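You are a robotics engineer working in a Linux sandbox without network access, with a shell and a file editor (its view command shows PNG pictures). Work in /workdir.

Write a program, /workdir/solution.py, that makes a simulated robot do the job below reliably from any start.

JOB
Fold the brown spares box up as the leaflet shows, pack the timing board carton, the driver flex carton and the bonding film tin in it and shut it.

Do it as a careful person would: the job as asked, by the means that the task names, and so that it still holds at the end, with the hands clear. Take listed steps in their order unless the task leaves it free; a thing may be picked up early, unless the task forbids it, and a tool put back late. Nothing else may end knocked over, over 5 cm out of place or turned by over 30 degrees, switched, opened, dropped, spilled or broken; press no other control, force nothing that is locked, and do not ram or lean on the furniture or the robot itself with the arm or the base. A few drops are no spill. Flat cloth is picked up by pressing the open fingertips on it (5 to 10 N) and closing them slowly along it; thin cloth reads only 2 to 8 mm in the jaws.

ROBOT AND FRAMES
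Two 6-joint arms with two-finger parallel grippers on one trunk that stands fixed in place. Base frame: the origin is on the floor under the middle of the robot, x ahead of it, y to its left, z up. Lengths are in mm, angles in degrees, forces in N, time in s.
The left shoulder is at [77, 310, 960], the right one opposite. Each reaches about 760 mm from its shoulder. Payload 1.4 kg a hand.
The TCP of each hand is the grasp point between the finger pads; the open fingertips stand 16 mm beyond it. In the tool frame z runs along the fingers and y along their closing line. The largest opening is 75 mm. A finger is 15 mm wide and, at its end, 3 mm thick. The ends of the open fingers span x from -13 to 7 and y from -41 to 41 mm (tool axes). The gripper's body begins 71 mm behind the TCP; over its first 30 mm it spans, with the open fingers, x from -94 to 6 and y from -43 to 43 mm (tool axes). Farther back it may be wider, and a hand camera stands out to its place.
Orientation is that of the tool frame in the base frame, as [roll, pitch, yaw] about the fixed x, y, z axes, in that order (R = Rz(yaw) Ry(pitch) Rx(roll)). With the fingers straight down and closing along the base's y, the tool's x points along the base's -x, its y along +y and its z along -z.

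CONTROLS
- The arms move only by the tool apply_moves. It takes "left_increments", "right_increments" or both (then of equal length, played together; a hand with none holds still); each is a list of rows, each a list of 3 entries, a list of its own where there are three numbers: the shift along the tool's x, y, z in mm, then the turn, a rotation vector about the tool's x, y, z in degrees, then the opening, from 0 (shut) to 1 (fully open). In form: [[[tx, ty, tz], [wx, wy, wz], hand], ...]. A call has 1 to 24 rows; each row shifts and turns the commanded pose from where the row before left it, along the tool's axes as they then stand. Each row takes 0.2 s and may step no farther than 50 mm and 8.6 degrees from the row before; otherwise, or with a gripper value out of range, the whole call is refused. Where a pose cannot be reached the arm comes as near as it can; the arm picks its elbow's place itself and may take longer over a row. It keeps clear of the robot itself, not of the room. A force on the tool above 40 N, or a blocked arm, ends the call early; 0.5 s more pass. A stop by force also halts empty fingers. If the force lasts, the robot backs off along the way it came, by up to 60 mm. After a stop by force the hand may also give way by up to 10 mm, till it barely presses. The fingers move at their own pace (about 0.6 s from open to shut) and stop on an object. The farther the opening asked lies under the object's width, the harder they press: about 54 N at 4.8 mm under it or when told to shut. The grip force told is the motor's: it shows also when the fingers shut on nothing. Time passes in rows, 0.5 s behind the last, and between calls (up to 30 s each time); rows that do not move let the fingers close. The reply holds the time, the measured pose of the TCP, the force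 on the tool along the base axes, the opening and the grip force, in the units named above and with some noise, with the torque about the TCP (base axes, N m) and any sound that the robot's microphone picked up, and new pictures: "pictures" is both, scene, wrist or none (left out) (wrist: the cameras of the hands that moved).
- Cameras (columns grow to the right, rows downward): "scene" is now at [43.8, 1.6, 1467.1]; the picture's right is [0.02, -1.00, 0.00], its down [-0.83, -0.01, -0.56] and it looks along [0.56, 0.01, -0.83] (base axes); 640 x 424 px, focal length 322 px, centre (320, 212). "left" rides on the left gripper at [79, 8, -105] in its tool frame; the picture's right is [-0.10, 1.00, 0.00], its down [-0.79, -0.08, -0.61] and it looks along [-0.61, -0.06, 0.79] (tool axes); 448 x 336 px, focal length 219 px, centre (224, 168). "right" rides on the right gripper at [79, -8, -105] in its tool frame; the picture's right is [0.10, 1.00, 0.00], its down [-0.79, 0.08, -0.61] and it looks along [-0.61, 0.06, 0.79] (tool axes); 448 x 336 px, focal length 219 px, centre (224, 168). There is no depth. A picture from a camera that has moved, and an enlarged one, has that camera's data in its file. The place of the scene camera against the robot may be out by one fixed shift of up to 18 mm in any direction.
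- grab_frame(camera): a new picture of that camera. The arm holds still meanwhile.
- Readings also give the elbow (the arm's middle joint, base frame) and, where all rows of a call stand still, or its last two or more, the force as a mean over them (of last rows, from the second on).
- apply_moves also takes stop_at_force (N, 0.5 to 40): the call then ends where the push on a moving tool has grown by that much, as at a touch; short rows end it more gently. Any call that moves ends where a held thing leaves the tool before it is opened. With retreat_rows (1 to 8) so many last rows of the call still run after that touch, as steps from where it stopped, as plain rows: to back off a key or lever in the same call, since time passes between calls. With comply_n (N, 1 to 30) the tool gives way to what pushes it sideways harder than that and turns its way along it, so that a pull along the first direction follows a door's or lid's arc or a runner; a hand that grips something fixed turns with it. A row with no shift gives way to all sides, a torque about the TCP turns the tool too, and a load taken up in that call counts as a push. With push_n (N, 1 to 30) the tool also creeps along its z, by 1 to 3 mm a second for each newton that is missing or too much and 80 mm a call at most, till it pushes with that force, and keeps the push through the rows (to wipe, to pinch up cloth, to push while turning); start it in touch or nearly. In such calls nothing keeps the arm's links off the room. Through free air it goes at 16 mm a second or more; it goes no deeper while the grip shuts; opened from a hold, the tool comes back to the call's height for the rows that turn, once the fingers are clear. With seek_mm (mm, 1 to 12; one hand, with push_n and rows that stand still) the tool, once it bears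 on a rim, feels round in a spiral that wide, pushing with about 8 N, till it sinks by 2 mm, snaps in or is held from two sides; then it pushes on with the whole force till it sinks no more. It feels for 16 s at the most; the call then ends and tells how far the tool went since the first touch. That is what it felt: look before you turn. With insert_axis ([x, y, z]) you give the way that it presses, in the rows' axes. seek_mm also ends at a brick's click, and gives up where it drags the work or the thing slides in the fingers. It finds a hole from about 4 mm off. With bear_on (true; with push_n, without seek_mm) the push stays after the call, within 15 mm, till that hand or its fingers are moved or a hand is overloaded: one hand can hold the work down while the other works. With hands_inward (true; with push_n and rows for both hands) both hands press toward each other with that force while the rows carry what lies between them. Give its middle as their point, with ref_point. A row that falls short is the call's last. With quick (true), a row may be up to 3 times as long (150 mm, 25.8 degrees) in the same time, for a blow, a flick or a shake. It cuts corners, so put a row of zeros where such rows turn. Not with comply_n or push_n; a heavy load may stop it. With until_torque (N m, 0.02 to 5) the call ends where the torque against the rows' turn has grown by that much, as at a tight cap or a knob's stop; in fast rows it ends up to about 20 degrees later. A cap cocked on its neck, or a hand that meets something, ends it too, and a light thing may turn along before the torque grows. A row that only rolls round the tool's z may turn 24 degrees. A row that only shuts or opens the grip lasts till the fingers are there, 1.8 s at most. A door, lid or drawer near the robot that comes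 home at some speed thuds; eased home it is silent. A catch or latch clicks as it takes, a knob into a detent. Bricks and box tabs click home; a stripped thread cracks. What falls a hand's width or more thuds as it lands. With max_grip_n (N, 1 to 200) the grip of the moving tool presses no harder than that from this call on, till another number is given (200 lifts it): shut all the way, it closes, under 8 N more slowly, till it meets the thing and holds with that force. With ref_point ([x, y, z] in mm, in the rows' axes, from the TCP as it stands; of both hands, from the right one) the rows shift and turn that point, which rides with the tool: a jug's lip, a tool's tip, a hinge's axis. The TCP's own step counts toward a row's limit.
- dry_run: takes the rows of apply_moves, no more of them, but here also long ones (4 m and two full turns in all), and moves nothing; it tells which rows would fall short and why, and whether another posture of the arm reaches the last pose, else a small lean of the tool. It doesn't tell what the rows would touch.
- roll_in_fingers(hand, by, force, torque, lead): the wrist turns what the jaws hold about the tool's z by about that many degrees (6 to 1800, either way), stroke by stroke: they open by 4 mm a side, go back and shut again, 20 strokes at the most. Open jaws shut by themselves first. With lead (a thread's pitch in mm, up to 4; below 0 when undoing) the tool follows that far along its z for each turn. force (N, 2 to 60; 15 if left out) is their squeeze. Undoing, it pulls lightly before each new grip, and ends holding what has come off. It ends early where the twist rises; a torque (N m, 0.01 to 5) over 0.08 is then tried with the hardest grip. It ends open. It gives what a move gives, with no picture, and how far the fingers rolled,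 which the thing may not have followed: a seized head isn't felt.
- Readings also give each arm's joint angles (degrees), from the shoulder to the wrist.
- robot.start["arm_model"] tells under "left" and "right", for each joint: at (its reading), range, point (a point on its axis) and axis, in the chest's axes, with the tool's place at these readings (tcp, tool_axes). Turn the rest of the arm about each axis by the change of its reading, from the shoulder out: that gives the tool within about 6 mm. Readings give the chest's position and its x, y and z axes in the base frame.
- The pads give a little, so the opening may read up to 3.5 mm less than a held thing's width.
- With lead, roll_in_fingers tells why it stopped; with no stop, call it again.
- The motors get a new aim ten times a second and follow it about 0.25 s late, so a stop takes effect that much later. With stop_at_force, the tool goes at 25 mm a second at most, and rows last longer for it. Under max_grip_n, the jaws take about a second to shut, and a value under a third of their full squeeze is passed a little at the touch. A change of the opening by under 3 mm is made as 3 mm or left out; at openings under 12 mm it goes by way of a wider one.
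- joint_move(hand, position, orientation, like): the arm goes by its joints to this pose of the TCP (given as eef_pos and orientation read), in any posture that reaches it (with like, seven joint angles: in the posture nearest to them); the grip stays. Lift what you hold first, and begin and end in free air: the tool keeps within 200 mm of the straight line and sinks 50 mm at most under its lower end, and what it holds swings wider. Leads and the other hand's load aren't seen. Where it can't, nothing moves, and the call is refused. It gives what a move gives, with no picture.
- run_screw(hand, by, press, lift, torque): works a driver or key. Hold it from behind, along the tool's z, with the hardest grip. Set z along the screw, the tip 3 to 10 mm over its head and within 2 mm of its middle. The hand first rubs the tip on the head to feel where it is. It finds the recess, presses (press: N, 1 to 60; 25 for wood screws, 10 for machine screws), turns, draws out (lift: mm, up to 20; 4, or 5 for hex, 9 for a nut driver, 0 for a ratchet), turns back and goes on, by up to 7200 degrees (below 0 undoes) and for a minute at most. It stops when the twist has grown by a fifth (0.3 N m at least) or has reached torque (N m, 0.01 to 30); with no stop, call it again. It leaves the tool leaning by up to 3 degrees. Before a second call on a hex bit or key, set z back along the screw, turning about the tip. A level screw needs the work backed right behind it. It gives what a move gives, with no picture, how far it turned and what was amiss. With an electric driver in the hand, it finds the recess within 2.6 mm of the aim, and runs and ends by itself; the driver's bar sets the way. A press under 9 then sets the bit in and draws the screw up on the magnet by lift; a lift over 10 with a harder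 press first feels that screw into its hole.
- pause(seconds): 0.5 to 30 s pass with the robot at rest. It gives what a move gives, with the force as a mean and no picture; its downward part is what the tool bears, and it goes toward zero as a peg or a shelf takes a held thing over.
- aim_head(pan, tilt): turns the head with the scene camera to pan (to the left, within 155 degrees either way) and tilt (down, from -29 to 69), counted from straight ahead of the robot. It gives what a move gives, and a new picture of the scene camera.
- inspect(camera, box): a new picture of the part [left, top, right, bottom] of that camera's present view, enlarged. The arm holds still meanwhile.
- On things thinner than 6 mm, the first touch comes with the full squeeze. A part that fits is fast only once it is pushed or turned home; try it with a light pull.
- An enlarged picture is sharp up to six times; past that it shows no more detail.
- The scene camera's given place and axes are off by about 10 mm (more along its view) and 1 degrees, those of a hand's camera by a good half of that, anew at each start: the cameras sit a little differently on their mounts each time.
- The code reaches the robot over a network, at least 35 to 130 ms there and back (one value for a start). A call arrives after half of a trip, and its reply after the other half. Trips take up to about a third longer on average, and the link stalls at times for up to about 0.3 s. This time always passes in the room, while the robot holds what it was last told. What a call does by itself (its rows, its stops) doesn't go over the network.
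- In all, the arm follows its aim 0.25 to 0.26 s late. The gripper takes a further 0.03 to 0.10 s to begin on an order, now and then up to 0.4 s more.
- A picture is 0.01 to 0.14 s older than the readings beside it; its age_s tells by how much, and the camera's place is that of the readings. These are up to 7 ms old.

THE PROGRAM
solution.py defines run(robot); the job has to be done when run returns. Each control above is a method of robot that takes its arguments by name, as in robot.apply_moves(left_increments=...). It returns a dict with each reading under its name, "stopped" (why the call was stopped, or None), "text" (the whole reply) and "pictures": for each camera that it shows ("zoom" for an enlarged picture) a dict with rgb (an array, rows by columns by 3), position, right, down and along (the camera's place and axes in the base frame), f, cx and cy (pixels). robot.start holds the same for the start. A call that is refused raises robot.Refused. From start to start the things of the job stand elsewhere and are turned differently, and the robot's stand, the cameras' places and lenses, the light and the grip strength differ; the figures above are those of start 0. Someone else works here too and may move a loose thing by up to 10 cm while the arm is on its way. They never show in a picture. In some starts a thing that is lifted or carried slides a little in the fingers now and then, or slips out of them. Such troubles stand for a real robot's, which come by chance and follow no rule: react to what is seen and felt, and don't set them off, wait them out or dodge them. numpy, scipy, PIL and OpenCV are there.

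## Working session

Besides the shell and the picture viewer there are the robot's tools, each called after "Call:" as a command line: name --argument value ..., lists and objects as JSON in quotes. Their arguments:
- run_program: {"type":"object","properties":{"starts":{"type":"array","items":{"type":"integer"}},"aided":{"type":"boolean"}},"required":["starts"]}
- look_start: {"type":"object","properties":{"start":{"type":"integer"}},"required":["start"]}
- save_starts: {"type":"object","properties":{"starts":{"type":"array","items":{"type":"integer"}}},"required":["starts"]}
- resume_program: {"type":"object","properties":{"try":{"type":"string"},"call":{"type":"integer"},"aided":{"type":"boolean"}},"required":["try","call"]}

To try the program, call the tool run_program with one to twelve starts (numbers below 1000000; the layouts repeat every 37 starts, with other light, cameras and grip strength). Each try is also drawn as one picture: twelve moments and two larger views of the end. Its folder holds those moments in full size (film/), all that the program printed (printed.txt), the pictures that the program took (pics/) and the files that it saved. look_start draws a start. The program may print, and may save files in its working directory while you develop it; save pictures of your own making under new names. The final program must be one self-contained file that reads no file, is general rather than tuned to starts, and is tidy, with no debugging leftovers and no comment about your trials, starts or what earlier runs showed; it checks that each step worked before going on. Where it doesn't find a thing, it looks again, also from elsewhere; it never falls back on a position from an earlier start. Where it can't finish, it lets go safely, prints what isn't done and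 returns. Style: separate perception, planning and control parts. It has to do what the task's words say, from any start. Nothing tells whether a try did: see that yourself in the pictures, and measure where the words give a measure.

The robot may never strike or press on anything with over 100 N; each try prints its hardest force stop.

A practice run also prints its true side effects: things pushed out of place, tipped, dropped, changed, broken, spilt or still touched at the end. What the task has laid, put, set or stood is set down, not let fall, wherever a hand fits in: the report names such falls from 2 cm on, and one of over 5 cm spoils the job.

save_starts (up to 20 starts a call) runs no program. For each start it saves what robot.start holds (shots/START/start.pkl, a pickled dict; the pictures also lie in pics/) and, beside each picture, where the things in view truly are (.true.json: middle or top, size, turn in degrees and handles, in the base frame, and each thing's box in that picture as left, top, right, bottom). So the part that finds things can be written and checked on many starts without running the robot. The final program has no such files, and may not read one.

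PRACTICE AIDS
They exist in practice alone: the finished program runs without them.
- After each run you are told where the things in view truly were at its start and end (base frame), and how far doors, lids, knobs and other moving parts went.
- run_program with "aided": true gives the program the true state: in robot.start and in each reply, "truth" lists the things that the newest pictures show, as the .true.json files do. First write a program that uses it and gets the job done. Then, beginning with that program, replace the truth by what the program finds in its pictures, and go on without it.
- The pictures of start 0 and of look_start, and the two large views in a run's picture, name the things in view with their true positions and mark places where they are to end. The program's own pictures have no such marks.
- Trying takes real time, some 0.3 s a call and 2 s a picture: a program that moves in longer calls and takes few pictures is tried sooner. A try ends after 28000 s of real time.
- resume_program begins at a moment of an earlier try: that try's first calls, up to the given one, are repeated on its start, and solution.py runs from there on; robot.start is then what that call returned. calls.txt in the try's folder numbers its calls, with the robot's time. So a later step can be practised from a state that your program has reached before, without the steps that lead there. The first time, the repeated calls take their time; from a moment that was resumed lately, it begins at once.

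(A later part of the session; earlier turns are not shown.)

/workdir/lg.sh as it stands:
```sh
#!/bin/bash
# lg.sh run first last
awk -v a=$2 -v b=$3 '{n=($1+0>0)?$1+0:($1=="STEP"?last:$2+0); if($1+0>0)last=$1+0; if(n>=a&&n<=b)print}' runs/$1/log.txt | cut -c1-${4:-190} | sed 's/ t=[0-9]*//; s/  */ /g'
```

Call:
run_program --starts '[116,117,118,119,120,121,122,123,124,125]' --aided true

```text
start 116: the program ran to its end; ended at 866 s after 490 calls; force stops 0; side effects: none; picture: runs/089_start116/film.png
truly, at the start (base frame, mm): brown spares box middle [351.0, 27.0, 741.0], turned -99.0 degrees; timing board carton middle [399.0, 249.0, 749.0], turned -89.0 degrees; brown spares box inside top [352.0, 27.0, 743.0], turned -99.0 degrees; driver flex carton middle [311.0, -301.0, 749.0], turned -111.0 degrees; bonding film tin middle [433.0, -314.0, 749.0], turned -80.0 degrees; brown spares box front wall middle [260.0, 43.0, 741.0], turned to -0.0 degrees (shut 90.0, open 0.0); brown spares box wall top middle [235.0, 47.0, 741.0], turned to -0.0 degrees (shut 90.0, open 0.0); brown spares box inner wall middle [210.0, 51.0, 741.0], turned to -0.0 degrees (shut 90.0, open 0.0); brown spares box left front ear middle [276.0, 150.0, 741.0], turned to -0.0 degrees (shut 90.0, open 0.0); brown spares box right front ear middle [240.0, -65.0, 741.0], turned to -0.0 degrees (shut 90.0, open 0.0); brown spares box left side middle [369.0, 135.0, 741.0], turned to 0.0 degrees (shut 90.0, open 0.0); brown spares box right side middle [333.0, -80.0, 741.0], turned to 0.0 degrees (shut 90.0, open 0.0); brown spares box right back ear middle [423.0, -95.0, 741.0], turned to 0.0 degrees (shut 90.0, open 0.0); brown spares box back wall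 middle [441.0, 12.0, 741.0], turned to -0.0 degrees (shut 90.0, open 0.0); brown spares box left back ear middle [459.0, 120.0, 741.0], turned to 0.0 degrees (shut 90.0, open 0.0); brown spares box right lid wing middle [513.0, -100.0, 741.0], turned to 0.0 degrees (shut 90.0, open 0.0)
truly, at the end (base frame, mm): brown spares box middle [418.0, -67.0, 741.0], turned -1.0 degrees; timing board carton middle [375.0, -61.0, 752.0], turned -91.0 degrees; brown spares box wall top middle [417.0, -133.0, 787.0], turned to 88.4 degrees (shut 90.0, open 0.0); brown spares box front wall middle [417.0, -137.0, 764.0], turned to 89.4 degrees (shut 90.0, open 0.0); brown spares box inner wall middle [417.0, -130.0, 765.0], turned to 92.2 degrees (shut 90.0, open 0.0); brown spares box lid flap middle [417.0, -125.0, 767.0], turned to 84.5 degrees (shut 90.0, open 0.0); brown spares box left side middle [331.0, -66.0, 764.0], turned to 89.5 degrees (shut 90.0, open 0.0); brown spares box left lid wing middle [336.0, -61.0, 769.0], turned to 89.8 degrees (shut 90.0, open 0.0); brown spares box lid middle [418.0, -60.0, 786.0], turned to 93.6 degrees (shut 90.0, open 0.0)
truly, parts that move: brown spares box front wall turns from 90 (shut) to 0 (open) degrees: -0 at the start, -0 to 90.7 on the way, 89.4 at the end; brown spares box wall top turns from 90 (shut) to 0 (open) degrees: -0 at the start, -0 to 89.5 on the way, 88.4 at the end; brown spares box inner wall turns from 90 (shut) to 0 (open) degrees: -0 at the start, -0 to 110.9 on the way, 92.2 at the end; brown spares box left front ear turns from 90 (shut) to 0 (open) degrees: -0 at the start, -37.7 to 160.5 on the way, 89.6 at the end; brown spares box right front ear turns from 90 (shut) to 0 (open) degrees: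 -0 at the start, -26.4 to 158.4 on the way, 89.6 at the end; brown spares box left side turns from 90 (shut) to 0 (open) degrees: 0 at the start, 0 to 150.6 on the way, 89.5 at the end; brown spares box right side turns from 90 (shut) to 0 (open) degrees: 0 at the start, 0 to 147.4 on the way, 89.3 at the end; brown spares box right back ear turns from 90 (shut) to 0 (open) degrees: 0 at the start, -26.9 to 150.6 on the way, 89.3 at the end
  !! 70 set_down:584 stopped in row 10 (left hand): the held thing left the tool; the commanded pose is now the measured one
While setting the timing board carton aside: a thing has slipped out of the fingers.
15 shut the box call 490 t=865 (418,-67,-1) front=89 top=88 inner=92 Lfe=90 Rfe=90 Ls=90 Rs=89 Rbe=89 back=87 Lbe=89 Rw=89 Lw=90 lid=94 flap=84

start 117: the program ran to its end; ended at 944 s after 509 calls; force stops 0; side effects: none; picture: runs/089_start117/film.png
truly, at the start (base frame, mm): brown spares box middle [489.0, 118.0, 741.0], turned -54.0 degrees; timing board carton middle [504.0, 372.0, 749.0], turned -84.0 degrees; brown spares box inside top [490.0, 119.0, 743.0], turned -54.0 degrees; driver flex carton middle [429.0, -99.0, 749.0], turned -99.0 degrees; bonding film tin middle [548.0, -117.0, 749.0], turned -87.0 degrees; brown spares box left front ear middle [349.0, 151.0, 741.0], turned to -0.0 degrees (shut 90.0, open 0.0); brown spares box left side middle [425.0, 207.0, 741.0], turned to 0.0 degrees (shut 90.0, open 0.0); brown spares box inner wall middle [373.0, 34.0, 741.0], turned to 0.0 degrees (shut 90.0, open 0.0); brown spares box left back ear middle [499.0, 260.0, 741.0], turned to 0.0 degrees (shut 90.0, open 0.0); brown spares box front wall middle [415.0, 64.0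, 741.0], turned to -0.0 degrees (shut 90.0, open 0.0); brown spares box wall top middle [394.0, 49.0, 741.0], turned to -0.0 degrees (shut 90.0, open 0.0); brown spares box right front ear middle [476.0, -25.0, 741.0], turned to -0.0 degrees (shut 90.0, open 0.0); brown spares box back wall middle [563.0, 172.0, 741.0], turned to -0.0 degrees (shut 90.0, open 0.0); brown spares box left lid wing middle [578.0, 305.0, 741.0], turned to 0.0 degrees (shut 90.0, open 0.0); brown spares box right side middle [553.0, 30.0, 741.0], turned to 0.0 degrees (shut 90.0, open 0.0); brown spares box lid middle [633.0, 223.0, 741.0], turned to 0.0 degrees (shut 90.0, open 0.0)
truly, at the end (base frame, mm): brown spares box middle [435.0, -70.0, 741.0], turned -1.0 degrees; timing board carton middle [394.0, -59.0, 752.0], turned -91.0 degrees; brown spares box inside top [435.0, -69.0, 743.0], turned -1.0 degrees; brown spares box wall top middle [434.0, -136.0, 787.0], turned to 88.0 degrees (shut 90.0, open 0.0); brown spares box front wall middle [434.0, -140.0, 764.0], turned to 89.4 degrees (shut 90.0, open 0.0); brown spares box inner wall middle [434.0, -133.0, 765.0], turned to 92.5 degrees (shut 90.0, open 0.0); brown spares box lid flap middle [434.0, -129.0, 768.0], turned to 85.0 degrees (shut 90.0, open 0.0); brown spares box left side middle [348.0, -69.0, 764.0], turned to 89.2 degrees (shut 90.0, open 0.0); brown spares box left lid wing middle [353.0, -65.0, 769.0], turned to 90.1 degrees (shut 90.0, open 0.0)
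truly, parts that move: brown spares box left front ear turns from 90 (shut) to 0 (open) degrees: -0 at the start, -27.8 to 159.9 on the way, 89.6 at the end; brown spares box left side turns from 90 (shut) to 0 (open) degrees: 0 at the start, 0 to 148.2 on the way, 89.2 at the end; brown spares box inner wall turns from 90 (shut) to 0 (open) degrees: 0 at the start, 0 to 111.8 on the way, 92.5 at the end; brown spares box left back ear turns from 90 (shut) to 0 (open) degrees: 0 at the start, -27.8 to 145.7 on the way, 89.3 at the end; brown spares box front wall turns from 90 (shut) to 0 (open) degrees: -0 at the start, -0.4 to 90.7 on the way, 89.4 at the end; brown spares box wall top turns from 90 (shut) to 0 (open) degrees: -0 at the start, -0.1 to 88 on the way, 88 at the end; brown spares box right front ear turns from 90 (shut) to 0 (open) degrees: -0 at the start, -25.7 to 159.5 on the way, 89.6 at the end; brown spares box back wall turns from 90 (shut) to 0 (open) degrees: -0 at the start, -2 to 90.6 on the way, 87.2 at the end
While setting the driver flex carton aside: the driver flex carton has been moved.
15 shut the box call 509 t=942 (435,-70,-1) Lfe=90 Ls=89 inner=92 Lbe=89 front=89 top=88 Rfe=90 back=87 Lw=90 Rs=89 lid=93 Rbe=89 Rw=90 flap=85

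start 118: the program ran to its end; ended at 996 s after 567 calls; force stops 1, the hardest at 40 N; side effects: none; picture: runs/089_start118/film.png
truly, at the start (base frame, mm): brown spares box middle [457.0, 12.0, 741.0], turned 97.0 degrees; timing board carton middle [408.0, 246.0, 749.0], turned -86.0 degrees; brown spares box inside top [456.0, 12.0, 743.0], turned 97.0 degrees; driver flex carton middle [313.0, -265.0, 749.0], turned -67.0 degrees; bonding film tin middle [462.0, -260.0, 749.0], turned -99.0 degrees; brown spares box left lid wing middle [290.0, -108.0, 741.0], turned to 0.0 degrees (shut 90.0, open 0.0); brown spares box right lid wing middle [266.0, 88.0, 741.0], turned to 0.0 degrees (shut 90.0, open 0.0); brown spares box left back ear middle [380.0, -107.0, 741.0], turned to 0.0 degrees (shut 90.0, open 0.0); brown spares box lid middle [280.0, -10.0, 741.0], turned to 0.0 degrees (shut 90.0, open 0.0); brown spares box right back ear middle [354.0, 109.0, 741.0], turned to 0.0 degrees (shut 90.0, open 0.0); brown spares box lid flap middle [199.0, -20.0, 741.0], turned to 0.0 degrees (shut 90.0, open 0.0); brown spares box back wall middle [366.0, 1.0, 741.0], turned to -0.0 degrees (shut 90.0, open 0.0); brown spares box left side middle [471.0, -96.0, 741.0], turned to 0.0 degrees (shut 90.0, open 0.0); brown spares box right side middle [444.0, 120.0, 741.0], turned to 0.0 degrees (shut 90.0, open 0.0); brown spares box left front ear middle [564.0, -85.0, 741.0], turned to -0.0 degrees (shut 90.0, open 0.0); brown spares box right front ear middle [538.0, 132.0, 741.0], turned to -0.0 degrees (shut 90.0, open 0.0)
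truly, at the end (base frame, mm): brown spares box middle [410.0, -68.0, 741.0], turned 0.0 degrees; timing board carton middle [366.0, -64.0, 752.0], turned -89.0 degrees; brown spares box inside top [410.0, -66.0, 743.0], turned 0.0 degrees; brown spares box wall top middle [411.0, -134.0, 787.0], turned to 88.8 degrees (shut 90.0, open 0.0); brown spares box front wall middle [411.0, -137.0, 764.0], turned to 89.4 degrees (shut 90.0, open 0.0); brown spares box inner wall middle [411.0, -130.0, 764.0], turned to 91.8 degrees (shut 90.0, open 0.0); brown spares box lid flap middle [411.0, -126.0, 762.0], turned to 82.3 degrees (shut 90.0, open 0.0); brown spares box left side middle [324.0, -68.0, 764.0], turned to 90.6 degrees (shut 90.0, open 0.0); brown spares box left lid wing middle [328.0, -63.0, 766.0], turned to 90.2 degrees (shut 90.0, open 0.0)
truly, parts that move: brown spares box left lid wing turns from 90 (shut) to 0 (open) degrees: 0 at the start, 0 to 153.5 on the way, 90.2 at the end; brown spares box right lid wing turns from 90 (shut) to 0 (open) degrees: 0 at the start, -0.1 to 155.6 on the way, 89.4 at the end; brown spares box left back ear turns from 90 (shut) to 0 (open) degrees: 0 at the start, -41.8 to 145.2 on the way, 89.4 at the end; brown spares box lid turns from 90 (shut) to 0 (open) degrees: 0 at the start, -5.2 to 95.6 on the way, 95.5 at the end; brown spares box right back ear turns from 90 (shut) to 0 (open) degrees: 0 at the start, -32.2 to 150.7 on the way, 89.4 at the end; brown spares box lid flap turns from 90 (shut) to 0 (open) degrees: 0 at the start, -17.8 to 107.6 on the way, 82.3 at the end; brown spares box back wall turns from 90 (shut) to 0 (open) degrees: -0 at the start, -2.3 to 90.6 on the way, 87.4 at the end;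 brown spares box left side turns from 90 (shut) to 0 (open) degrees: 0 at the start, 0 to 151.5 on the way, 90.6 at the end
  !! 154 drag:164 stopped in row 20 (right hand): the force on the tool passed its limit at 40 N (the readings are from after the stop); the commanded pose is now the measured one
While trying to draw the blank into place: a move was cut short (stopped in row 20 (right hand): the force on the tool passed its limit at 40 N (the readings are from after the stop); the commanded pose is now the measured one).
  !! 357 roll_front:362 stopped in row 1 (right hand): the held thing left the tool; the commanded pose is now the measured one
15 shut the box call 567 t=994 (410,-68,0) Lw=90 Rw=89 Lbe=89 lid=96 Rbe=89 flap=82 back=87 Ls=91 Rs=90 Lfe=90 Rfe=90 front=89 top=89 inner=92

start 119: the program ran to its end; ended at 963 s after 540 calls; force stops 0; side effects: none; picture: runs/089_start119/film.png
truly, at the start (base frame, mm): brown spares box middle [494.0, 120.0, 741.0], turned 98.0 degrees; timing board carton middle [452.0, 377.0, 749.0], turned -88.0 degrees; brown spares box inside top [493.0, 120.0, 743.0], turned 98.0 degrees; driver flex carton middle [379.0, -96.0, 749.0], turned -82.0 degrees; bonding film tin middle [482.0, -89.0, 749.0], turned -82.0 degrees; brown spares box right back ear middle [389.0, 215.0, 741.0], turned to 0.0 degrees (shut 90.0, open 0.0); brown spares box right lid wing middle [302.0, 193.0, 741.0], turned to 0.0 degrees (shut 90.0, open 0.0); brown spares box back wall middle [404.0, 107.0, 741.0], turned to -0.0 degrees (shut 90.0, open 0.0); brown spares box lid middle [318.0, 95.0, 741.0], turned to -0.0 degrees (shut 90.0, open 0.0); brown spares box right side middle [479.0, 228.0,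 741.0], turned to 0.0 degrees (shut 90.0, open 0.0); brown spares box left lid wing middle [329.0, -3.0, 741.0], turned to 0.0 degrees (shut 90.0, open 0.0); brown spares box lid flap middle [237.0, 84.0, 741.0], turned to -0.0 degrees (shut 90.0, open 0.0); brown spares box left back ear middle [419.0, 0.0, 741.0], turned to 0.0 degrees (shut 90.0, open 0.0); brown spares box right front ear middle [573.0, 241.0, 741.0], turned to -0.0 degrees (shut 90.0, open 0.0); brown spares box left side middle [509.0, 12.0, 741.0], turned to 0.0 degrees (shut 90.0, open 0.0); brown spares box front wall middle [585.0, 133.0, 741.0], turned to -0.0 degrees (shut 90.0, open 0.0)
truly, at the end (base frame, mm): brown spares box middle [422.0, -69.0, 741.0], turned 0.0 degrees; timing board carton middle [381.0, -64.0, 752.0], turned -90.0 degrees; brown spares box wall top middle [422.0, -135.0, 787.0], turned to 89.1 degrees (shut 90.0, open 0.0); brown spares box front wall middle [422.0, -138.0, 764.0], turned to 89.4 degrees (shut 90.0, open 0.0); brown spares box inner wall middle [422.0, -131.0, 764.0], turned to 91.4 degrees (shut 90.0, open 0.0); brown spares box lid flap middle [422.0, -127.0, 768.0], turned to 85.2 degrees (shut 90.0, open 0.0); brown spares box left side middle [336.0, -69.0, 764.0], turned to 89.8 degrees (shut 90.0, open 0.0); brown spares box left lid wing middle [340.0, -64.0, 770.0], turned to 89.5 degrees (shut 90.0, open 0.0)
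truly, parts that move: brown spares box right back ear turns from 90 (shut) to 0 (open) degrees: 0 at the start, -31.5 to 150.4 on the way, 89.3 at the end; brown spares box right lid wing turns from 90 (shut) to 0 (open) degrees: 0 at the start, 0 to 156 on the way, 90.3 at the end; brown spares box back wall turns from 90 (shut) to 0 (open) degrees: -0 at the start, -3.1 to 90.6 on the way, 87.2 at the end; brown spares box lid turns from 90 (shut) to 0 (open) degrees: -0 at the start, -5.2 to 92.9 on the way, 92.8 at the end; brown spares box right side turns from 90 (shut) to 0 (open) degrees: 0 at the start, 0 to 149.1 on the way, 89.2 at the end; brown spares box left lid wing turns from 90 (shut) to 0 (open) degrees: 0 at the start, -0.2 to 157.1 on the way, 89.5 at the end; brown spares box lid flap turns from 90 (shut) to 0 (open) degrees: -0 at the start, -18.6 to 110.3 on the way, 85.2 at the end; brown spares box left back ear turns from 90 (shut) to 0 (open) degrees: 0 at the start, -30.4 to 146.1 on the way, 89.4 at the end
15 shut the box call 540 t=961 (422,-69,0) Rbe=89 Rw=90 back=87 lid=93 Rs=89 Lw=90 flap=85 Lbe=89 Rfe=90 Ls=90 front=89 top=89 inner=91 Lfe=90

start 120: the program ran to its end; ended at 885 s after 483 calls; force stops 0; side effects: none; picture: runs/089_start120/film.png
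truly, at the start (base frame, mm): brown spares box middle [358.0, 32.0, 741.0], turned -69.0 degrees; timing board carton middle [436.0, 287.0, 749.0], turned -87.0 degrees; brown spares box inside top [360.0, 33.0, 743.0], turned -69.0 degrees; driver flex carton middle [341.0, -256.0, 749.0], turned -72.0 degrees; bonding film tin middle [498.0, -253.0, 749.0], turned -97.0 degrees; brown spares box right front ear middle [310.0, -103.0, 741.0], turned to -0.0 degrees (shut 90.0, open 0.0); brown spares box left side middle [318.0, 134.0, 741.0], turned to 0.0 degrees (shut 90.0, open 0.0); brown spares box left front ear middle [230.0, 99.0, 741.0], turned to -0.0 degrees (shut 90.0, open 0.0); brown spares box right side middle [398.0, -69.0, 741.0], turned to 0.0 degrees (shut 90.0, open 0.0); brown spares box front wall middle [273.0, -1.0, 741.0], turned to -0.0 degrees (shut 90.0, open 0.0); brown spares box left back ear middle [403.0, 167.0, 741.0], turned to 0.0 degrees (shut 90.0, open 0.0); brown spares box wall top middle [248.0, -11.0, 741.0], turned to -0.0 degrees (shut 90.0, open 0.0); brown spares box inner wall middle [225.0, -20.0, 741.0], turned to -0.0 degrees (shut 90.0, open 0.0); brown spares box back wall middle [443.0, 66.0, 741.0], turned to -0.0 degrees (shut 90.0, open 0.0); brown spares box right back ear middle [483.0, -36.0, 741.0], turned to 0.0 degrees (shut 90.0, open 0.0); brown spares box left lid wing middle [490.0, 191.0, 741.0], turned to 0.0 degrees (shut 90.0, open 0.0)
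truly, at the end (base frame, mm): brown spares box middle [414.0, -67.0, 741.0], turned -1.0 degrees; timing board carton middle [374.0, -59.0, 752.0], turned -91.0 degrees; brown spares box wall top middle [413.0, -133.0, 786.0], turned to 90.9 degrees (shut 90.0, open 0.0); brown spares box front wall middle [413.0, -136.0, 764.0], turned to 89.4 degrees (shut 90.0, open 0.0); brown spares box inner wall middle [413.0, -130.0, 764.0], turned to 89.7 degrees (shut 90.0, open 0.0); brown spares box lid flap middle [413.0, -125.0, 768.0], turned to 85.1 degrees (shut 90.0, open 0.0); brown spares box left side middle [327.0, -65.0, 764.0], turned to 90.4 degrees (shut 90.0, open 0.0); brown spares box left lid wing middle [332.0, -61.0, 769.0], turned to 90.3 degrees (shut 90.0, open 0.0)
truly, parts that move: brown spares box right front ear turns from 90 (shut) to 0 (open) degrees: -0 at the start, -28.5 to 158.2 on the way, 89.6 at the end; brown spares box left side turns from 90 (shut) to 0 (open) degrees: 0 at the start, 0 to 151.4 on the way, 90.4 at the end; brown spares box left front ear turns from 90 (shut) to 0 (open) degrees: -0 at the start, -40.6 to 159.5 on the way, 89.6 at the end; brown spares box right side turns from 90 (shut) to 0 (open) degrees: 0 at the start, 0 to 148.5 on the way, 89.3 at the end; brown spares box front wall turns from 90 (shut) to 0 (open) degrees: -0 at the start, -1.2 to 90.6 on the way, 89.4 at the end; brown spares box left back ear turns from 90 (shut) to 0 (open) degrees: 0 at the start, -41.2 to 150.5 on the way, 89.4 at the end; brown spares box wall top turns from 90 (shut) to 0 (open) degrees: -0 at the start, -0.5 to 90.9 on the way, 90.9 at the end; brown spares box inner wall turns from 90 (shut) to 0 (open) degrees: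 -0 at the start, -0.4 to 110.7 on the way, 89.7 at the end
15 shut the box call 483 t=883 (414,-67,-1) Rfe=90 Ls=90 Lfe=90 Rs=89 front=89 Lbe=89 top=91 inner=90 back=87 Rbe=89 Lw=90 lid=93 flap=85 Rw=89

start 121: the program ran to its end; ended at 913 s after 524 calls; force stops 0; side effects: none; picture: runs/089_start121/film.png
truly, at the start (base frame, mm): brown spares box middle [398.0, 56.0, 741.0], turned -127.0 degrees; timing board carton middle [432.0, 298.0, 749.0], turned -89.0 degrees; brown spares box inside top [400.0, 55.0, 743.0], turned -127.0 degrees; driver flex carton middle [383.0, -197.0, 749.0], turned -88.0 degrees; bonding film tin middle [513.0, -214.0, 749.0], turned -84.0 degrees; brown spares box inner wall middle [284.0, 142.0, 741.0], turned to 0.0 degrees (shut 90.0, open 0.0); brown spares box wall top middle [304.0, 127.0, 741.0], turned to -0.0 degrees (shut 90.0, open 0.0); brown spares box front wall middle [325.0, 111.0, 741.0], turned to -0.0 degrees (shut 90.0, open 0.0); brown spares box left front ear middle [389.0, 200.0, 741.0], turned to -0.0 degrees (shut 90.0, open 0.0); brown spares box right front ear middle [258.0, 25.0, 741.0], turned to -0.0 degrees (shut 90.0, open 0.0); brown spares box right side middle [333.0, -31.0, 741.0], turned to 0.0 degrees (shut 90.0, open 0.0); brown spares box right back ear middle [406.0, -86.0, 741.0], turned to 0.0 degrees (shut 90.0, open 0.0); brown spares box left side middle [464.0, 143.0, 741.0], turned to 0.0 degrees (shut 90.0, open 0.0); brown spares box right lid wing middle [484.0, -132.0, 741.0], turned to 0.0 degrees (shut 90.0, open 0.0); brown spares box back wall middle [472.0, 1.0, 741.0], turned to -0.0 degrees (shut 90.0, open 0.0); brown spares box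 left back ear middle [537.0, 88.0, 741.0], turned to 0.0 degrees (shut 90.0, open 0.0)
truly, at the end (base frame, mm): brown spares box middle [408.0, -63.0, 741.0], turned 2.0 degrees; timing board carton middle [367.0, -57.0, 752.0], turned -87.0 degrees; brown spares box inside top [408.0, -61.0, 743.0], turned 2.0 degrees; brown spares box wall top middle [410.0, -129.0, 787.0], turned to 90.4 degrees (shut 90.0, open 0.0); brown spares box front wall middle [410.0, -132.0, 764.0], turned to 89.4 degrees (shut 90.0, open 0.0); brown spares box inner wall middle [410.0, -126.0, 764.0], turned to 90.1 degrees (shut 90.0, open 0.0); brown spares box lid flap middle [410.0, -121.0, 768.0], turned to 85.1 degrees (shut 90.0, open 0.0); brown spares box left side middle [322.0, -66.0, 764.0], turned to 91.4 degrees (shut 90.0, open 0.0); brown spares box left lid wing middle [326.0, -62.0, 770.0], turned to 90.2 degrees (shut 90.0, open 0.0)
truly, parts that move: brown spares box inner wall turns from 90 (shut) to 0 (open) degrees: 0 at the start, 0 to 110.9 on the way, 90.1 at the end; brown spares box wall top turns from 90 (shut) to 0 (open) degrees: -0 at the start, -0 to 90.4 on the way, 90.4 at the end; brown spares box front wall turns from 90 (shut) to 0 (open) degrees: -0 at the start, -0 to 90.6 on the way, 89.4 at the end; brown spares box left front ear turns from 90 (shut) to 0 (open) degrees: -0 at the start, -48.2 to 160 on the way, 89.6 at the end; brown spares box right front ear turns from 90 (shut) to 0 (open) degrees: -0 at the start, -34.1 to 159.8 on the way, 89.6 at the end; brown spares box right side turns from 90 (shut) to 0 (open) degrees: 0 at the start, 0 to 149.8 on the way, 89.2 at the end; brown spares box right back ear turns from 90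 (shut) to 0 (open) degrees: 0 at the start, -34.7 to 150.9 on the way, 89.3 at the end; brown spares box left side turns from 90 (shut) to 0 (open) degrees: 0 at the start, 0 to 153.4 on the way, 91.4 at the end
  !! 429 set_down:584 stopped in row 9 (right hand): the held thing left the tool; the commanded pose is now the measured one
While trying to pack the bonding film tin: a thing has slipped out of the fingers.
15 shut the box call 524 t=912 (408,-63,2) inner=90 top=90 front=89 Lfe=90 Rfe=90 Rs=89 Rbe=89 Ls=91 Rw=90 back=87 Lbe=89 Lw=90 lid=93 flap=85

start 122: the program ran to its end; ended at 963 s after 539 calls; force stops 0; side effects: none; picture: runs/089_start122/film.png
truly, at the start (base frame, mm): brown spares box middle [467.0, 71.0, 741.0], turned -112.0 degrees; timing board carton middle [461.0, 268.0, 749.0], turned -82.0 degrees; brown spares box inside top [469.0, 70.0, 743.0], turned -112.0 degrees; driver flex carton middle [386.0, -191.0, 749.0], turned -118.0 degrees; bonding film tin middle [488.0, -205.0, 749.0], turned -110.0 degrees; brown spares box inner wall middle [334.0, 124.0, 741.0], turned to 0.0 degrees (shut 90.0, open 0.0); brown spares box wall top middle [358.0, 114.0, 741.0], turned to -0.0 degrees (shut 90.0, open 0.0); brown spares box left front ear middle [420.0, 207.0, 741.0], turned to -0.0 degrees (shut 90.0, open 0.0); brown spares box front wall middle [382.0, 105.0, 741.0], turned to -0.0 degrees (shut 90.0, open 0.0); brown spares box left side middle [508.0, 172.0, 741.0], turned to 0.0 degrees (shut 90.0, open 0.0); brown spares box right front ear middle [339.0, 4.0, 741.0], turned to -0.0 degrees (shut 90.0, open 0.0); brown spares box right side middle [427.0, -31.0, 741.0], turned to 0.0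 degrees (shut 90.0, open 0.0); brown spares box left back ear middle [592.0, 138.0, 741.0], turned to 0.0 degrees (shut 90.0, open 0.0); brown spares box back wall middle [553.0, 37.0, 741.0], turned to -0.0 degrees (shut 90.0, open 0.0); brown spares box right back ear middle [512.0, -64.0, 741.0], turned to 0.0 degrees (shut 90.0, open 0.0); brown spares box right lid wing middle [599.0, -88.0, 741.0], turned to 0.0 degrees (shut 90.0, open 0.0)
truly, at the end (base frame, mm): brown spares box middle [434.0, -62.0, 741.0], turned 2.0 degrees; timing board carton middle [390.0, -55.0, 752.0], turned -88.0 degrees; brown spares box inside top [434.0, -60.0, 743.0], turned 2.0 degrees; brown spares box wall top middle [436.0, -128.0, 787.0], turned to 90.2 degrees (shut 90.0, open 0.0); brown spares box front wall middle [436.0, -131.0, 764.0], turned to 89.4 degrees (shut 90.0, open 0.0); brown spares box inner wall middle [436.0, -125.0, 764.0], turned to 90.3 degrees (shut 90.0, open 0.0); brown spares box lid flap middle [436.0, -120.0, 768.0], turned to 85.1 degrees (shut 90.0, open 0.0); brown spares box left side middle [347.0, -65.0, 764.0], turned to 89.2 degrees (shut 90.0, open 0.0); brown spares box left lid wing middle [351.0, -61.0, 770.0], turned to 88.6 degrees (shut 90.0, open 0.0)
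truly, parts that move: brown spares box inner wall turns from 90 (shut) to 0 (open) degrees: 0 at the start, 0 to 111.2 on the way, 90.3 at the end; brown spares box wall top turns from 90 (shut) to 0 (open) degrees: -0 at the start, -0 to 90.2 on the way, 90.2 at the end; brown spares box left front ear turns from 90 (shut) to 0 (open) degrees: -0 at the start, -23.8 to 159.1 on the way, 89.6 at the end; brown spares box front wall turns from 90 (shut) to 0 (open) degrees: -0 at the start, -0.6 to 90.7 on the way, 89.4 at the end; brown spares box left side turns from 90 (shut) to 0 (open) degrees: 0 at the start, 0 to 146.5 on the way, 89.2 at the end; brown spares box right front ear turns from 90 (shut) to 0 (open) degrees: -0 at the start, -34.1 to 159.7 on the way, 89.6 at the end; brown spares box right side turns from 90 (shut) to 0 (open) degrees: 0 at the start, 0 to 149.8 on the way, 89.2 at the end; brown spares box left back ear turns from 90 (shut) to 0 (open) degrees: 0 at the start, -24.3 to 146.1 on the way, 89.3 at the end
  !! 319 roll_front:364 stopped in row 5 (right hand): the held thing left the tool; the commanded pose is now the measured one
  !! 320 roll_front:364 stopped (right hand): the held thing left the tool; the commanded pose is now the measured one
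While trying to pack the driver flex carton: the driver flex carton has been moved.
15 shut the box call 539 t=961 (434,-62,2) inner=90 top=90 Lfe=90 front=89 Ls=89 Rfe=90 Rs=89 Lbe=89 back=87 Rbe=89 Rw=90 Lw=89 lid=93 flap=85

start 123: the program ran to its end; ended at 872 s after 475 calls; force stops 0; side effects: none; picture: runs/089_start123/film.png
truly, at the start (base frame, mm): brown spares box middle [407.0, 56.0, 741.0], turned -94.0 degrees; timing board carton middle [460.0, 271.0, 749.0], turned -92.0 degrees; brown spares box inside top [408.0, 56.0, 743.0], turned -94.0 degrees; driver flex carton middle [341.0, -254.0, 749.0], turned -70.0 degrees; bonding film tin middle [511.0, -257.0, 749.0], turned -98.0 degrees; brown spares box front wall middle [315.0, 63.0, 741.0], turned to -0.0 degrees (shut 90.0, open 0.0); brown spares box wall top middle [289.0, 65.0, 741.0], turned to -0.0 degrees (shut 90.0, open 0.0); brown spares box inner wall middle [264.0, 67.0, 741.0], turned to 0.0 degrees (shut 90.0, open 0.0); brown spares box left front ear middle [321.0, 172.0, 741.0], turned to -0.0 degrees (shut 90.0, open 0.0); brown spares box left side middle [415.0, 165.0, 741.0], turned to 0.0 degrees (shut 90.0, open 0.0); brown spares box right front ear middle [304.0, -46.0, 741.0], turned to -0.0 degrees (shut 90.0, open 0.0); brown spares box right side middle [398.0, -53.0, 741.0], turned to 0.0 degrees (shut 90.0, open 0.0); brown spares box back wall middle [498.0, 49.0, 741.0], turned to -0.0 degrees (shut 90.0, open 0.0); brown spares box left back ear middle [505.0, 158.0, 741.0], turned to 0.0 degrees (shut 90.0, open 0.0); brown spares box right back ear middle [489.0, -59.0, 741.0], turned to 0.0 degrees (shut 90.0, open 0.0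); brown spares box lid middle [584.0, 43.0, 741.0], turned to 0.0 degrees (shut 90.0, open 0.0)
truly, at the end (base frame, mm): brown spares box middle [421.0, -64.0, 741.0], turned 0.0 degrees; timing board carton middle [378.0, -57.0, 752.0], turned -90.0 degrees; brown spares box wall top middle [421.0, -130.0, 787.0], turned to 90.3 degrees (shut 90.0, open 0.0); brown spares box front wall middle [421.0, -133.0, 764.0], turned to 89.4 degrees (shut 90.0, open 0.0); brown spares box inner wall middle [421.0, -127.0, 764.0], turned to 90.3 degrees (shut 90.0, open 0.0); brown spares box lid flap middle [421.0, -122.0, 768.0], turned to 85.1 degrees (shut 90.0, open 0.0); brown spares box left side middle [335.0, -64.0, 764.0], turned to 91.0 degrees (shut 90.0, open 0.0); brown spares box left lid wing middle [339.0, -60.0, 770.0], turned to 89.8 degrees (shut 90.0, open 0.0); brown spares box lid middle [421.0, -57.0, 786.0], turned to 92.9 degrees (shut 90.0, open 0.0)
truly, parts that move: brown spares box front wall turns from 90 (shut) to 0 (open) degrees: -0 at the start, -0 to 90.7 on the way, 89.4 at the end; brown spares box wall top turns from 90 (shut) to 0 (open) degrees: -0 at the start, -0 to 90.3 on the way, 90.3 at the end; brown spares box inner wall turns from 90 (shut) to 0 (open) degrees: 0 at the start, 0 to 111.2 on the way, 90.3 at the end; brown spares box left front ear turns from 90 (shut) to 0 (open) degrees: -0 at the start, -35 to 158.4 on the way, 89.6 at the end; brown spares box left side turns from 90 (shut) to 0 (open) degrees: 0 at the start, 0 to 150 on the way, 91 at the end; brown spares box right front ear turns from 90 (shut) to 0 (open) degrees: -0 at the start, -26.5 to 160.5 on the way, 89.6 at the end; brown spares box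 right side turns from 90 (shut) to 0 (open) degrees: 0 at the start, 0 to 147.5 on the way, 89.2 at the end; brown spares box back wall turns from 90 (shut) to 0 (open) degrees: -0 at the start, -3 to 90.6 on the way, 87.2 at the end
  !! 264 roll_front:362 stopped in row 1 (right hand): the held thing left the tool; the commanded pose is now the measured one
15 shut the box call 475 t=870 (421,-64,0) front=89 top=90 inner=90 Lfe=90 Ls=91 Rfe=90 Rs=89 back=87 Lbe=89 Rbe=89 lid=93 Lw=90 Rw=90 flap=85

start 124: the program ran to its end; ended at 898 s after 498 calls; force stops 0; side effects: none; picture: runs/089_start124/film.png
truly, at the start (base frame, mm): brown spares box middle [482.0, 83.0, 741.0], turned -76.0 degrees; timing board carton middle [498.0, 300.0, 749.0], turned -91.0 degrees; brown spares box inside top [484.0, 83.0, 743.0], turned -76.0 degrees; driver flex carton middle [442.0, -224.0, 749.0], turned -98.0 degrees; bonding film tin middle [543.0, -211.0, 749.0], turned -90.0 degrees; brown spares box right front ear middle [416.0, -45.0, 741.0], turned to -0.0 degrees (shut 90.0, open 0.0); brown spares box inner wall middle [343.0, 49.0, 741.0], turned to 0.0 degrees (shut 90.0, open 0.0); brown spares box wall top middle [368.0, 55.0, 741.0], turned to -0.0 degrees (shut 90.0, open 0.0); brown spares box left front ear middle [365.0, 167.0, 741.0], turned to -0.0 degrees (shut 90.0, open 0.0); brown spares box front wall middle [393.0, 61.0, 741.0], turned to -0.0 degrees (shut 90.0, open 0.0); brown spares box right side middle [508.0, -24.0, 741.0], turned to 0.0 degrees (shut 90.0, open 0.0); brown spares box left side middle [456.0, 189.0, 741.0], turned to 0.0 degrees (shut 90.0, open 0.0); brown spares box right back ear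 middle [596.0, -2.0, 741.0], turned to 0.0 degrees (shut 90.0, open 0.0); brown spares box left back ear middle [545.0, 210.0, 741.0], turned to 0.0 degrees (shut 90.0, open 0.0); brown spares box back wall middle [571.0, 104.0, 741.0], turned to -0.0 degrees (shut 90.0, open 0.0); brown spares box left lid wing middle [635.0, 221.0, 741.0], turned to 0.0 degrees (shut 90.0, open 0.0)
truly, at the end (base frame, mm): brown spares box middle [415.0, -68.0, 741.0], turned -1.0 degrees; timing board carton middle [374.0, -61.0, 752.0], turned -91.0 degrees; brown spares box wall top middle [414.0, -134.0, 786.0], turned to 91.6 degrees (shut 90.0, open 0.0); brown spares box front wall middle [414.0, -137.0, 764.0], turned to 89.4 degrees (shut 90.0, open 0.0); brown spares box inner wall middle [414.0, -131.0, 764.0], turned to 89.0 degrees (shut 90.0, open 0.0); brown spares box lid flap middle [414.0, -126.0, 768.0], turned to 85.1 degrees (shut 90.0, open 0.0); brown spares box left side middle [329.0, -66.0, 764.0], turned to 91.5 degrees (shut 90.0, open 0.0); brown spares box left lid wing middle [333.0, -62.0, 769.0], turned to 90.0 degrees (shut 90.0, open 0.0); brown spares box lid middle [415.0, -61.0, 786.0], turned to 92.9 degrees (shut 90.0, open 0.0)
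truly, parts that move: brown spares box right front ear turns from 90 (shut) to 0 (open) degrees: -0 at the start, -32.9 to 158 on the way, 89.6 at the end; brown spares box inner wall turns from 90 (shut) to 0 (open) degrees: 0 at the start, 0 to 111 on the way, 89 at the end; brown spares box wall top turns from 90 (shut) to 0 (open) degrees: -0 at the start, -0 to 91.6 on the way, 91.6 at the end; brown spares box left front ear turns from 90 (shut) to 0 (open) degrees: -0 at the start, -51.2 to 157.1 on the way, 89.6 at the end; brown spares box front wall turns from 90 (shut) to 0 (open) degrees: -0 at the start, -0 to 90.7 on the way, 89.4 at the end; brown spares box right side turns from 90 (shut) to 0 (open) degrees: 0 at the start, 0 to 149.5 on the way, 89.4 at the end; brown spares box left side turns from 90 (shut) to 0 (open) degrees: 0 at the start, 0 to 154.2 on the way, 91.5 at the end; brown spares box right back ear turns from 90 (shut) to 0 (open) degrees: 0 at the start, -33.5 to 146.2 on the way, 89.3 at the end
  !! 299 roll_front:362 stopped in row 1 (right hand): the held thing left the tool; the commanded pose is now the measured one
15 shut the box call 498 t=896 (415,-68,-1) Rfe=90 inner=89 top=92 Lfe=90 front=89 Rs=89 Ls=92 Rbe=89 Lbe=89 back=87 Lw=90 lid=93 Rw=90 flap=85

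start 125: the program ran to its end; ended at 912 s after 501 calls; force stops 0; side effects: none; picture: runs/089_start125/film.png
truly, at the start (base frame, mm): brown spares box middle [464.0, 73.0, 741.0], turned -88.0 degrees; timing board carton middle [464.0, 425.0, 749.0], turned -92.0 degrees; brown spares box inside top [466.0, 73.0, 743.0], turned -88.0 degrees; driver flex carton middle [352.0, -114.0, 749.0], turned -96.0 degrees; bonding film tin middle [493.0, -120.0, 749.0], turned -85.0 degrees; brown spares box right front ear middle [374.0, -40.0, 741.0], turned to -0.0 degrees (shut 90.0, open 0.0); brown spares box right side middle [468.0, -36.0, 741.0], turned to 0.0 degrees (shut 90.0, open 0.0); brown spares box inner wall middle [321.0, 67.0, 741.0], turned to 0.0 degrees (shut 90.0, open 0.0); brown spares box left front ear middle [366.0, 178.0, 741.0], turned to -0.0 degrees (shut 90.0, open 0.0); brown spares box wall top middle [347.0, 68.0, 741.0], turned to -0.0 degrees (shut 90.0, open 0.0); brown spares box front wall middle [372.0, 69.0, 741.0], turned to -0.0 degrees (shut 90.0, open 0.0); brown spares box left side middle [460.0, 182.0, 741.0], turned to 0.0 degrees (shut 90.0, open 0.0); brown spares box right back ear middle [559.0, -33.0, 741.0], turned to 0.0 degrees (shut 90.0, open 0.0); brown spares box back wall middle [556.0, 76.0, 741.0], turned to -0.0 degrees (shut 90.0, open 0.0); brown spares box left back ear middle [551.0, 185.0, 741.0], turned to 0.0 degrees (shut 90.0, open 0.0); brown spares box right lid wing middle [649.0, -19.0, 741.0], turned to 0.0 degrees (shut 90.0, open 0.0)
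truly, at the end (base frame, mm): brown spares box middle [427.0, -66.0, 741.0], turned 1.0 degrees; timing board carton middle [386.0, -60.0, 752.0], turned -89.0 degrees; brown spares box inside top [427.0, -64.0, 743.0], turned 1.0 degrees; brown spares box wall top middle [428.0, -132.0, 787.0], turned to 89.6 degrees (shut 90.0, open 0.0); brown spares box front wall middle [428.0, -135.0, 764.0], turned to 89.4 degrees (shut 90.0, open 0.0); brown spares box inner wall middle [428.0, -129.0, 764.0], turned to 90.9 degrees (shut 90.0, open 0.0); brown spares box lid flap middle [428.0, -124.0, 768.0], turned to 85.2 degrees (shut 90.0, open 0.0); brown spares box left side middle [340.0, -68.0, 764.0], turned to 89.2 degrees (shut 90.0, open 0.0); brown spares box left lid wing middle [345.0, -63.0, 770.0], turned to 89.2 degrees (shut 90.0, open 0.0); brown spares box lid middle [427.0, -59.0, 786.0], turned to 92.8 degrees (shut 90.0, open 0.0)
truly, parts that move: brown spares box right front ear turns from 90 (shut) to 0 (open) degrees: -0 at the start, -27.8 to 157.7 on the way, 89.6 at the end; brown spares box right side turns from 90 (shut) to 0 (open) degrees: 0 at the start, 0 to 148.3 on the way, 89.2 at the end; brown spares box inner wall turns from 90 (shut) to 0 (open) degrees: 0 at the start, 0 to 111.6 on the way, 90.9 at the end; brown spares box left front ear turns from 90 (shut) to 0 (open) degrees: -0 at the start, -28.9 to 159.9 on the way, 89.6 at the end; brown spares box wall top turns from 90 (shut) to 0 (open) degrees: -0 at the start, -0 to 89.7 on the way, 89.6 at the end; brown spares box front wall turns from 90 (shut) to 0 (open) degrees: -0 at the start, -0.6 to 90.7 on the way, 89.4 at the end; brown spares box left side turns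 from 90 (shut) to 0 (open) degrees: 0 at the start, 0 to 148.6 on the way, 89.2 at the end; brown spares box right back ear turns from 90 (shut) to 0 (open) degrees: 0 at the start, -28 to 145.8 on the way, 89.3 at the end
15 shut the box call 501 t=911 (427,-66,1) Rfe=90 Rs=89 inner=91 Lfe=90 top=90 front=89 Ls=89 Rbe=89 back=87 Lbe=89 Rw=90 lid=93 Lw=89 flap=85
```

```bash
cd /workdir; ./lg.sh 089_start118 146 160 220; ./lg.sh 089_start116 67 80 200;  ./lg.sh 089_start121 427 440 200; grep -l "slipped" runs/0[6-8]*/printed.txt; grep -c . /dev/null; grep -h "40 N" runs/0[78]*/printed.txt | grep '!!' | cut -c1-80
```

```text
146 draw_into_place:150 (439,63,161) |l [238 -347 204] miss[2 0 0] F[-1 -1 1] w0.0 |r [90 524 206] miss[2 3 2] F[2 -1 -1] w0.0
 LOOK 148 draw_into_place:150 share 0.97 [7.6 1.9] 0.7
 ITEM 149 find_item:489 timing board carton True [3.3 1.9] 0.7 z 749.0 0
 ITEM 150 find_item:489 driver flex carton True [12.2 1.2] 1.0 z 749.0 0
151 drag:155 (439,63,161) |l [-69 -147 26] miss[-1 2 -1] F[1 -0 -1] w0.0 |r [-52 267 25] miss[2 3 -2] F[0 -0 -1] w0.0
153 drag:156 (439,63,161) |l [-67 -147 2] miss[1 2 2] F[-1 0 -3] w0.0 |r [-52 266 3] miss[2 2 3] F[-2 -2 -6] w0.0
154 drag:164 (395,63,-161) |l [91 -127 7] miss[-22 -12 -16] F[-2 -0 -0] w0.0 |r [-181 180 -6] miss[14 20 -29] F[1 -1 1] w0.0
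155 drag:164 (395,63,-161) 
156 drag:164 (395,63,-161) 
157 back_off:99 (395,63,-161) |l [92 -125 7] miss[-1 1 -1] F[-0 0 -0] w14.0
158 back_off:100 (395,63,-161) |l [112 -122 64] miss[-3 1 0] F[1 0 1] w14.0
159 back_off:99 (395,63,-161) |r [-187 178 0] miss[-2 3 0] F[-1 -0 0] w14.0
160 back_off:100 (394,63,-161) |r [-169 189 54] miss[-2 2 -2] F[1 0 1] w14.0
67 pick:570 (351,27,-99) |l [-226 13 26] miss[-0 1 -0] F[-0 -1 2] w59.5
68 pick:571 (351,27,-99) |l [-226 13 4] miss[-0 0 -0] F[-1 1 -1] w59.5
69 pick:573 (351,27,-99) |l [-226 13 4] miss[0 0 -0] F[-0 1 -1] w45.5
70 set_down:584 (351,27,-99) |l [-280 -44 25] miss[7 9 2] F[-1 -0 0] w16.2
71 set_down:584 (351,27,-99) 
72 set_down:584 (351,27,-99) 
73 back_off:99 (351,27,-99) |l [-282 -45 25] miss[0 0 0] F[-1 -1 -0] w14.0
74 back_off:100 (351,27,-99) |l [-281 -47 85] miss[0 -1 0] F[0 -0 2] w14.0
75 make_way:522 (351,27,-99) |l [-396 -153 206] miss[-2 -1 2] F[2 -1 1] w14.0
 LOOK 77 make_way:522 share 0.96 [-3. 0.8] 0.1
 ITEM 78 find_item:489 timing board carton True [-4.7 0.8] 0.3 z 749.0 0
79 pick:561 (351,27,-99) |l [-263 -32 51] miss[2 -2 -3] F[0 0 -1] w75.0
 ITEM 80 pick:562 timing board carton True [-3.7 0.8] 0.3 z 749.0 0
427 pick:572 (407,-18,-54) |r [251 -56 4] miss[-0 -1 -0] F[0 0 -0] w59.8
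428 pick:573 (407,-18,-54) |r [250 -58 3] miss[-2 -3 -1] F[1 3 -0] w44.3
429 set_down:584 (407,-18,-54) |r [192 -50 21] miss[157 -24 -39] F[1 2 -0] w23.2
430 set_down:584 (407,-18,-54) 
431 set_down:584 (407,-18,-54) 
432 back_off:99 (407,-18,-54) |r [181 -46 23] miss[2 0 -0] F[-1 -1 0] w14.0
433 back_off:100 (407,-18,-54) |r [180 -48 80] miss[1 -2 -3] F[0 2 0] w14.0
434 attempt:728 (407,-18,-54) |r [253 -374 204] miss[2 -3 -0] F[-1 -2 -1] w14.0
 LOOK 436 attempt:728 share 0.84 [12.5 -2.9] -1.1
 ITEM 437 find_item:489 bonding film tin True [ 8.3 -2.3] -1.4 z 749.0 0
438 pick:561 (407,-18,-54) |r [198 -43 55] miss[-4 2 1] F[-1 -2 -1] w74.8
 ITEM 439 pick:562 bonding film tin True [ 8.9 -2.5] -4.7 z 749.0 0
440 pick:569 (407,-18,-54) |r [196 -45 25] miss[-6 0 -1] F[-1 -1 -0] w59.9
runs/067_start12/printed.txt
runs/077_start1/printed.txt
runs/077_start5/printed.txt
runs/079_start0/printed.txt
runs/085_start42/printed.txt
runs/089_start116/printed.txt
runs/089_start121/printed.txt
0
  !! 264 raise_front:307 stopped in row 5 (right hand): the force on the tool pa
  !! 287 raise_front:305 stopped in row 4 (right hand): the force on the tool pa
  !! 308 raise_front:305 stopped in row 4 (right hand): the force on the tool pa
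  !! 406 take_wall:59 stopped in row 1 (right hand): the force on the tool passe
  !! 514 run:6 stopped in row 13 (left hand): the force on the tool passed its l
  !! 121 drag:160 stopped in row 4 (left hand): the force on the tool passed its
  !! 127 drag:162 stopped in row 4 (left hand): the force on the tool passed its
  !! 148 drag:162 stopped in row 4 (left hand): the force on the tool passed its
  !! 124 drag:163 stopped in row 15 (right hand): the force on the tool passed i
  !! 150 prise_side:207 stopped in row 5 (right hand): the force on the tool pas
  !! 185 prise_side:207 stopped in row 5 (right hand): the force on the tool pas
  !! 154 drag:164 stopped in row 20 (right hand): the force on the tool passed i
```

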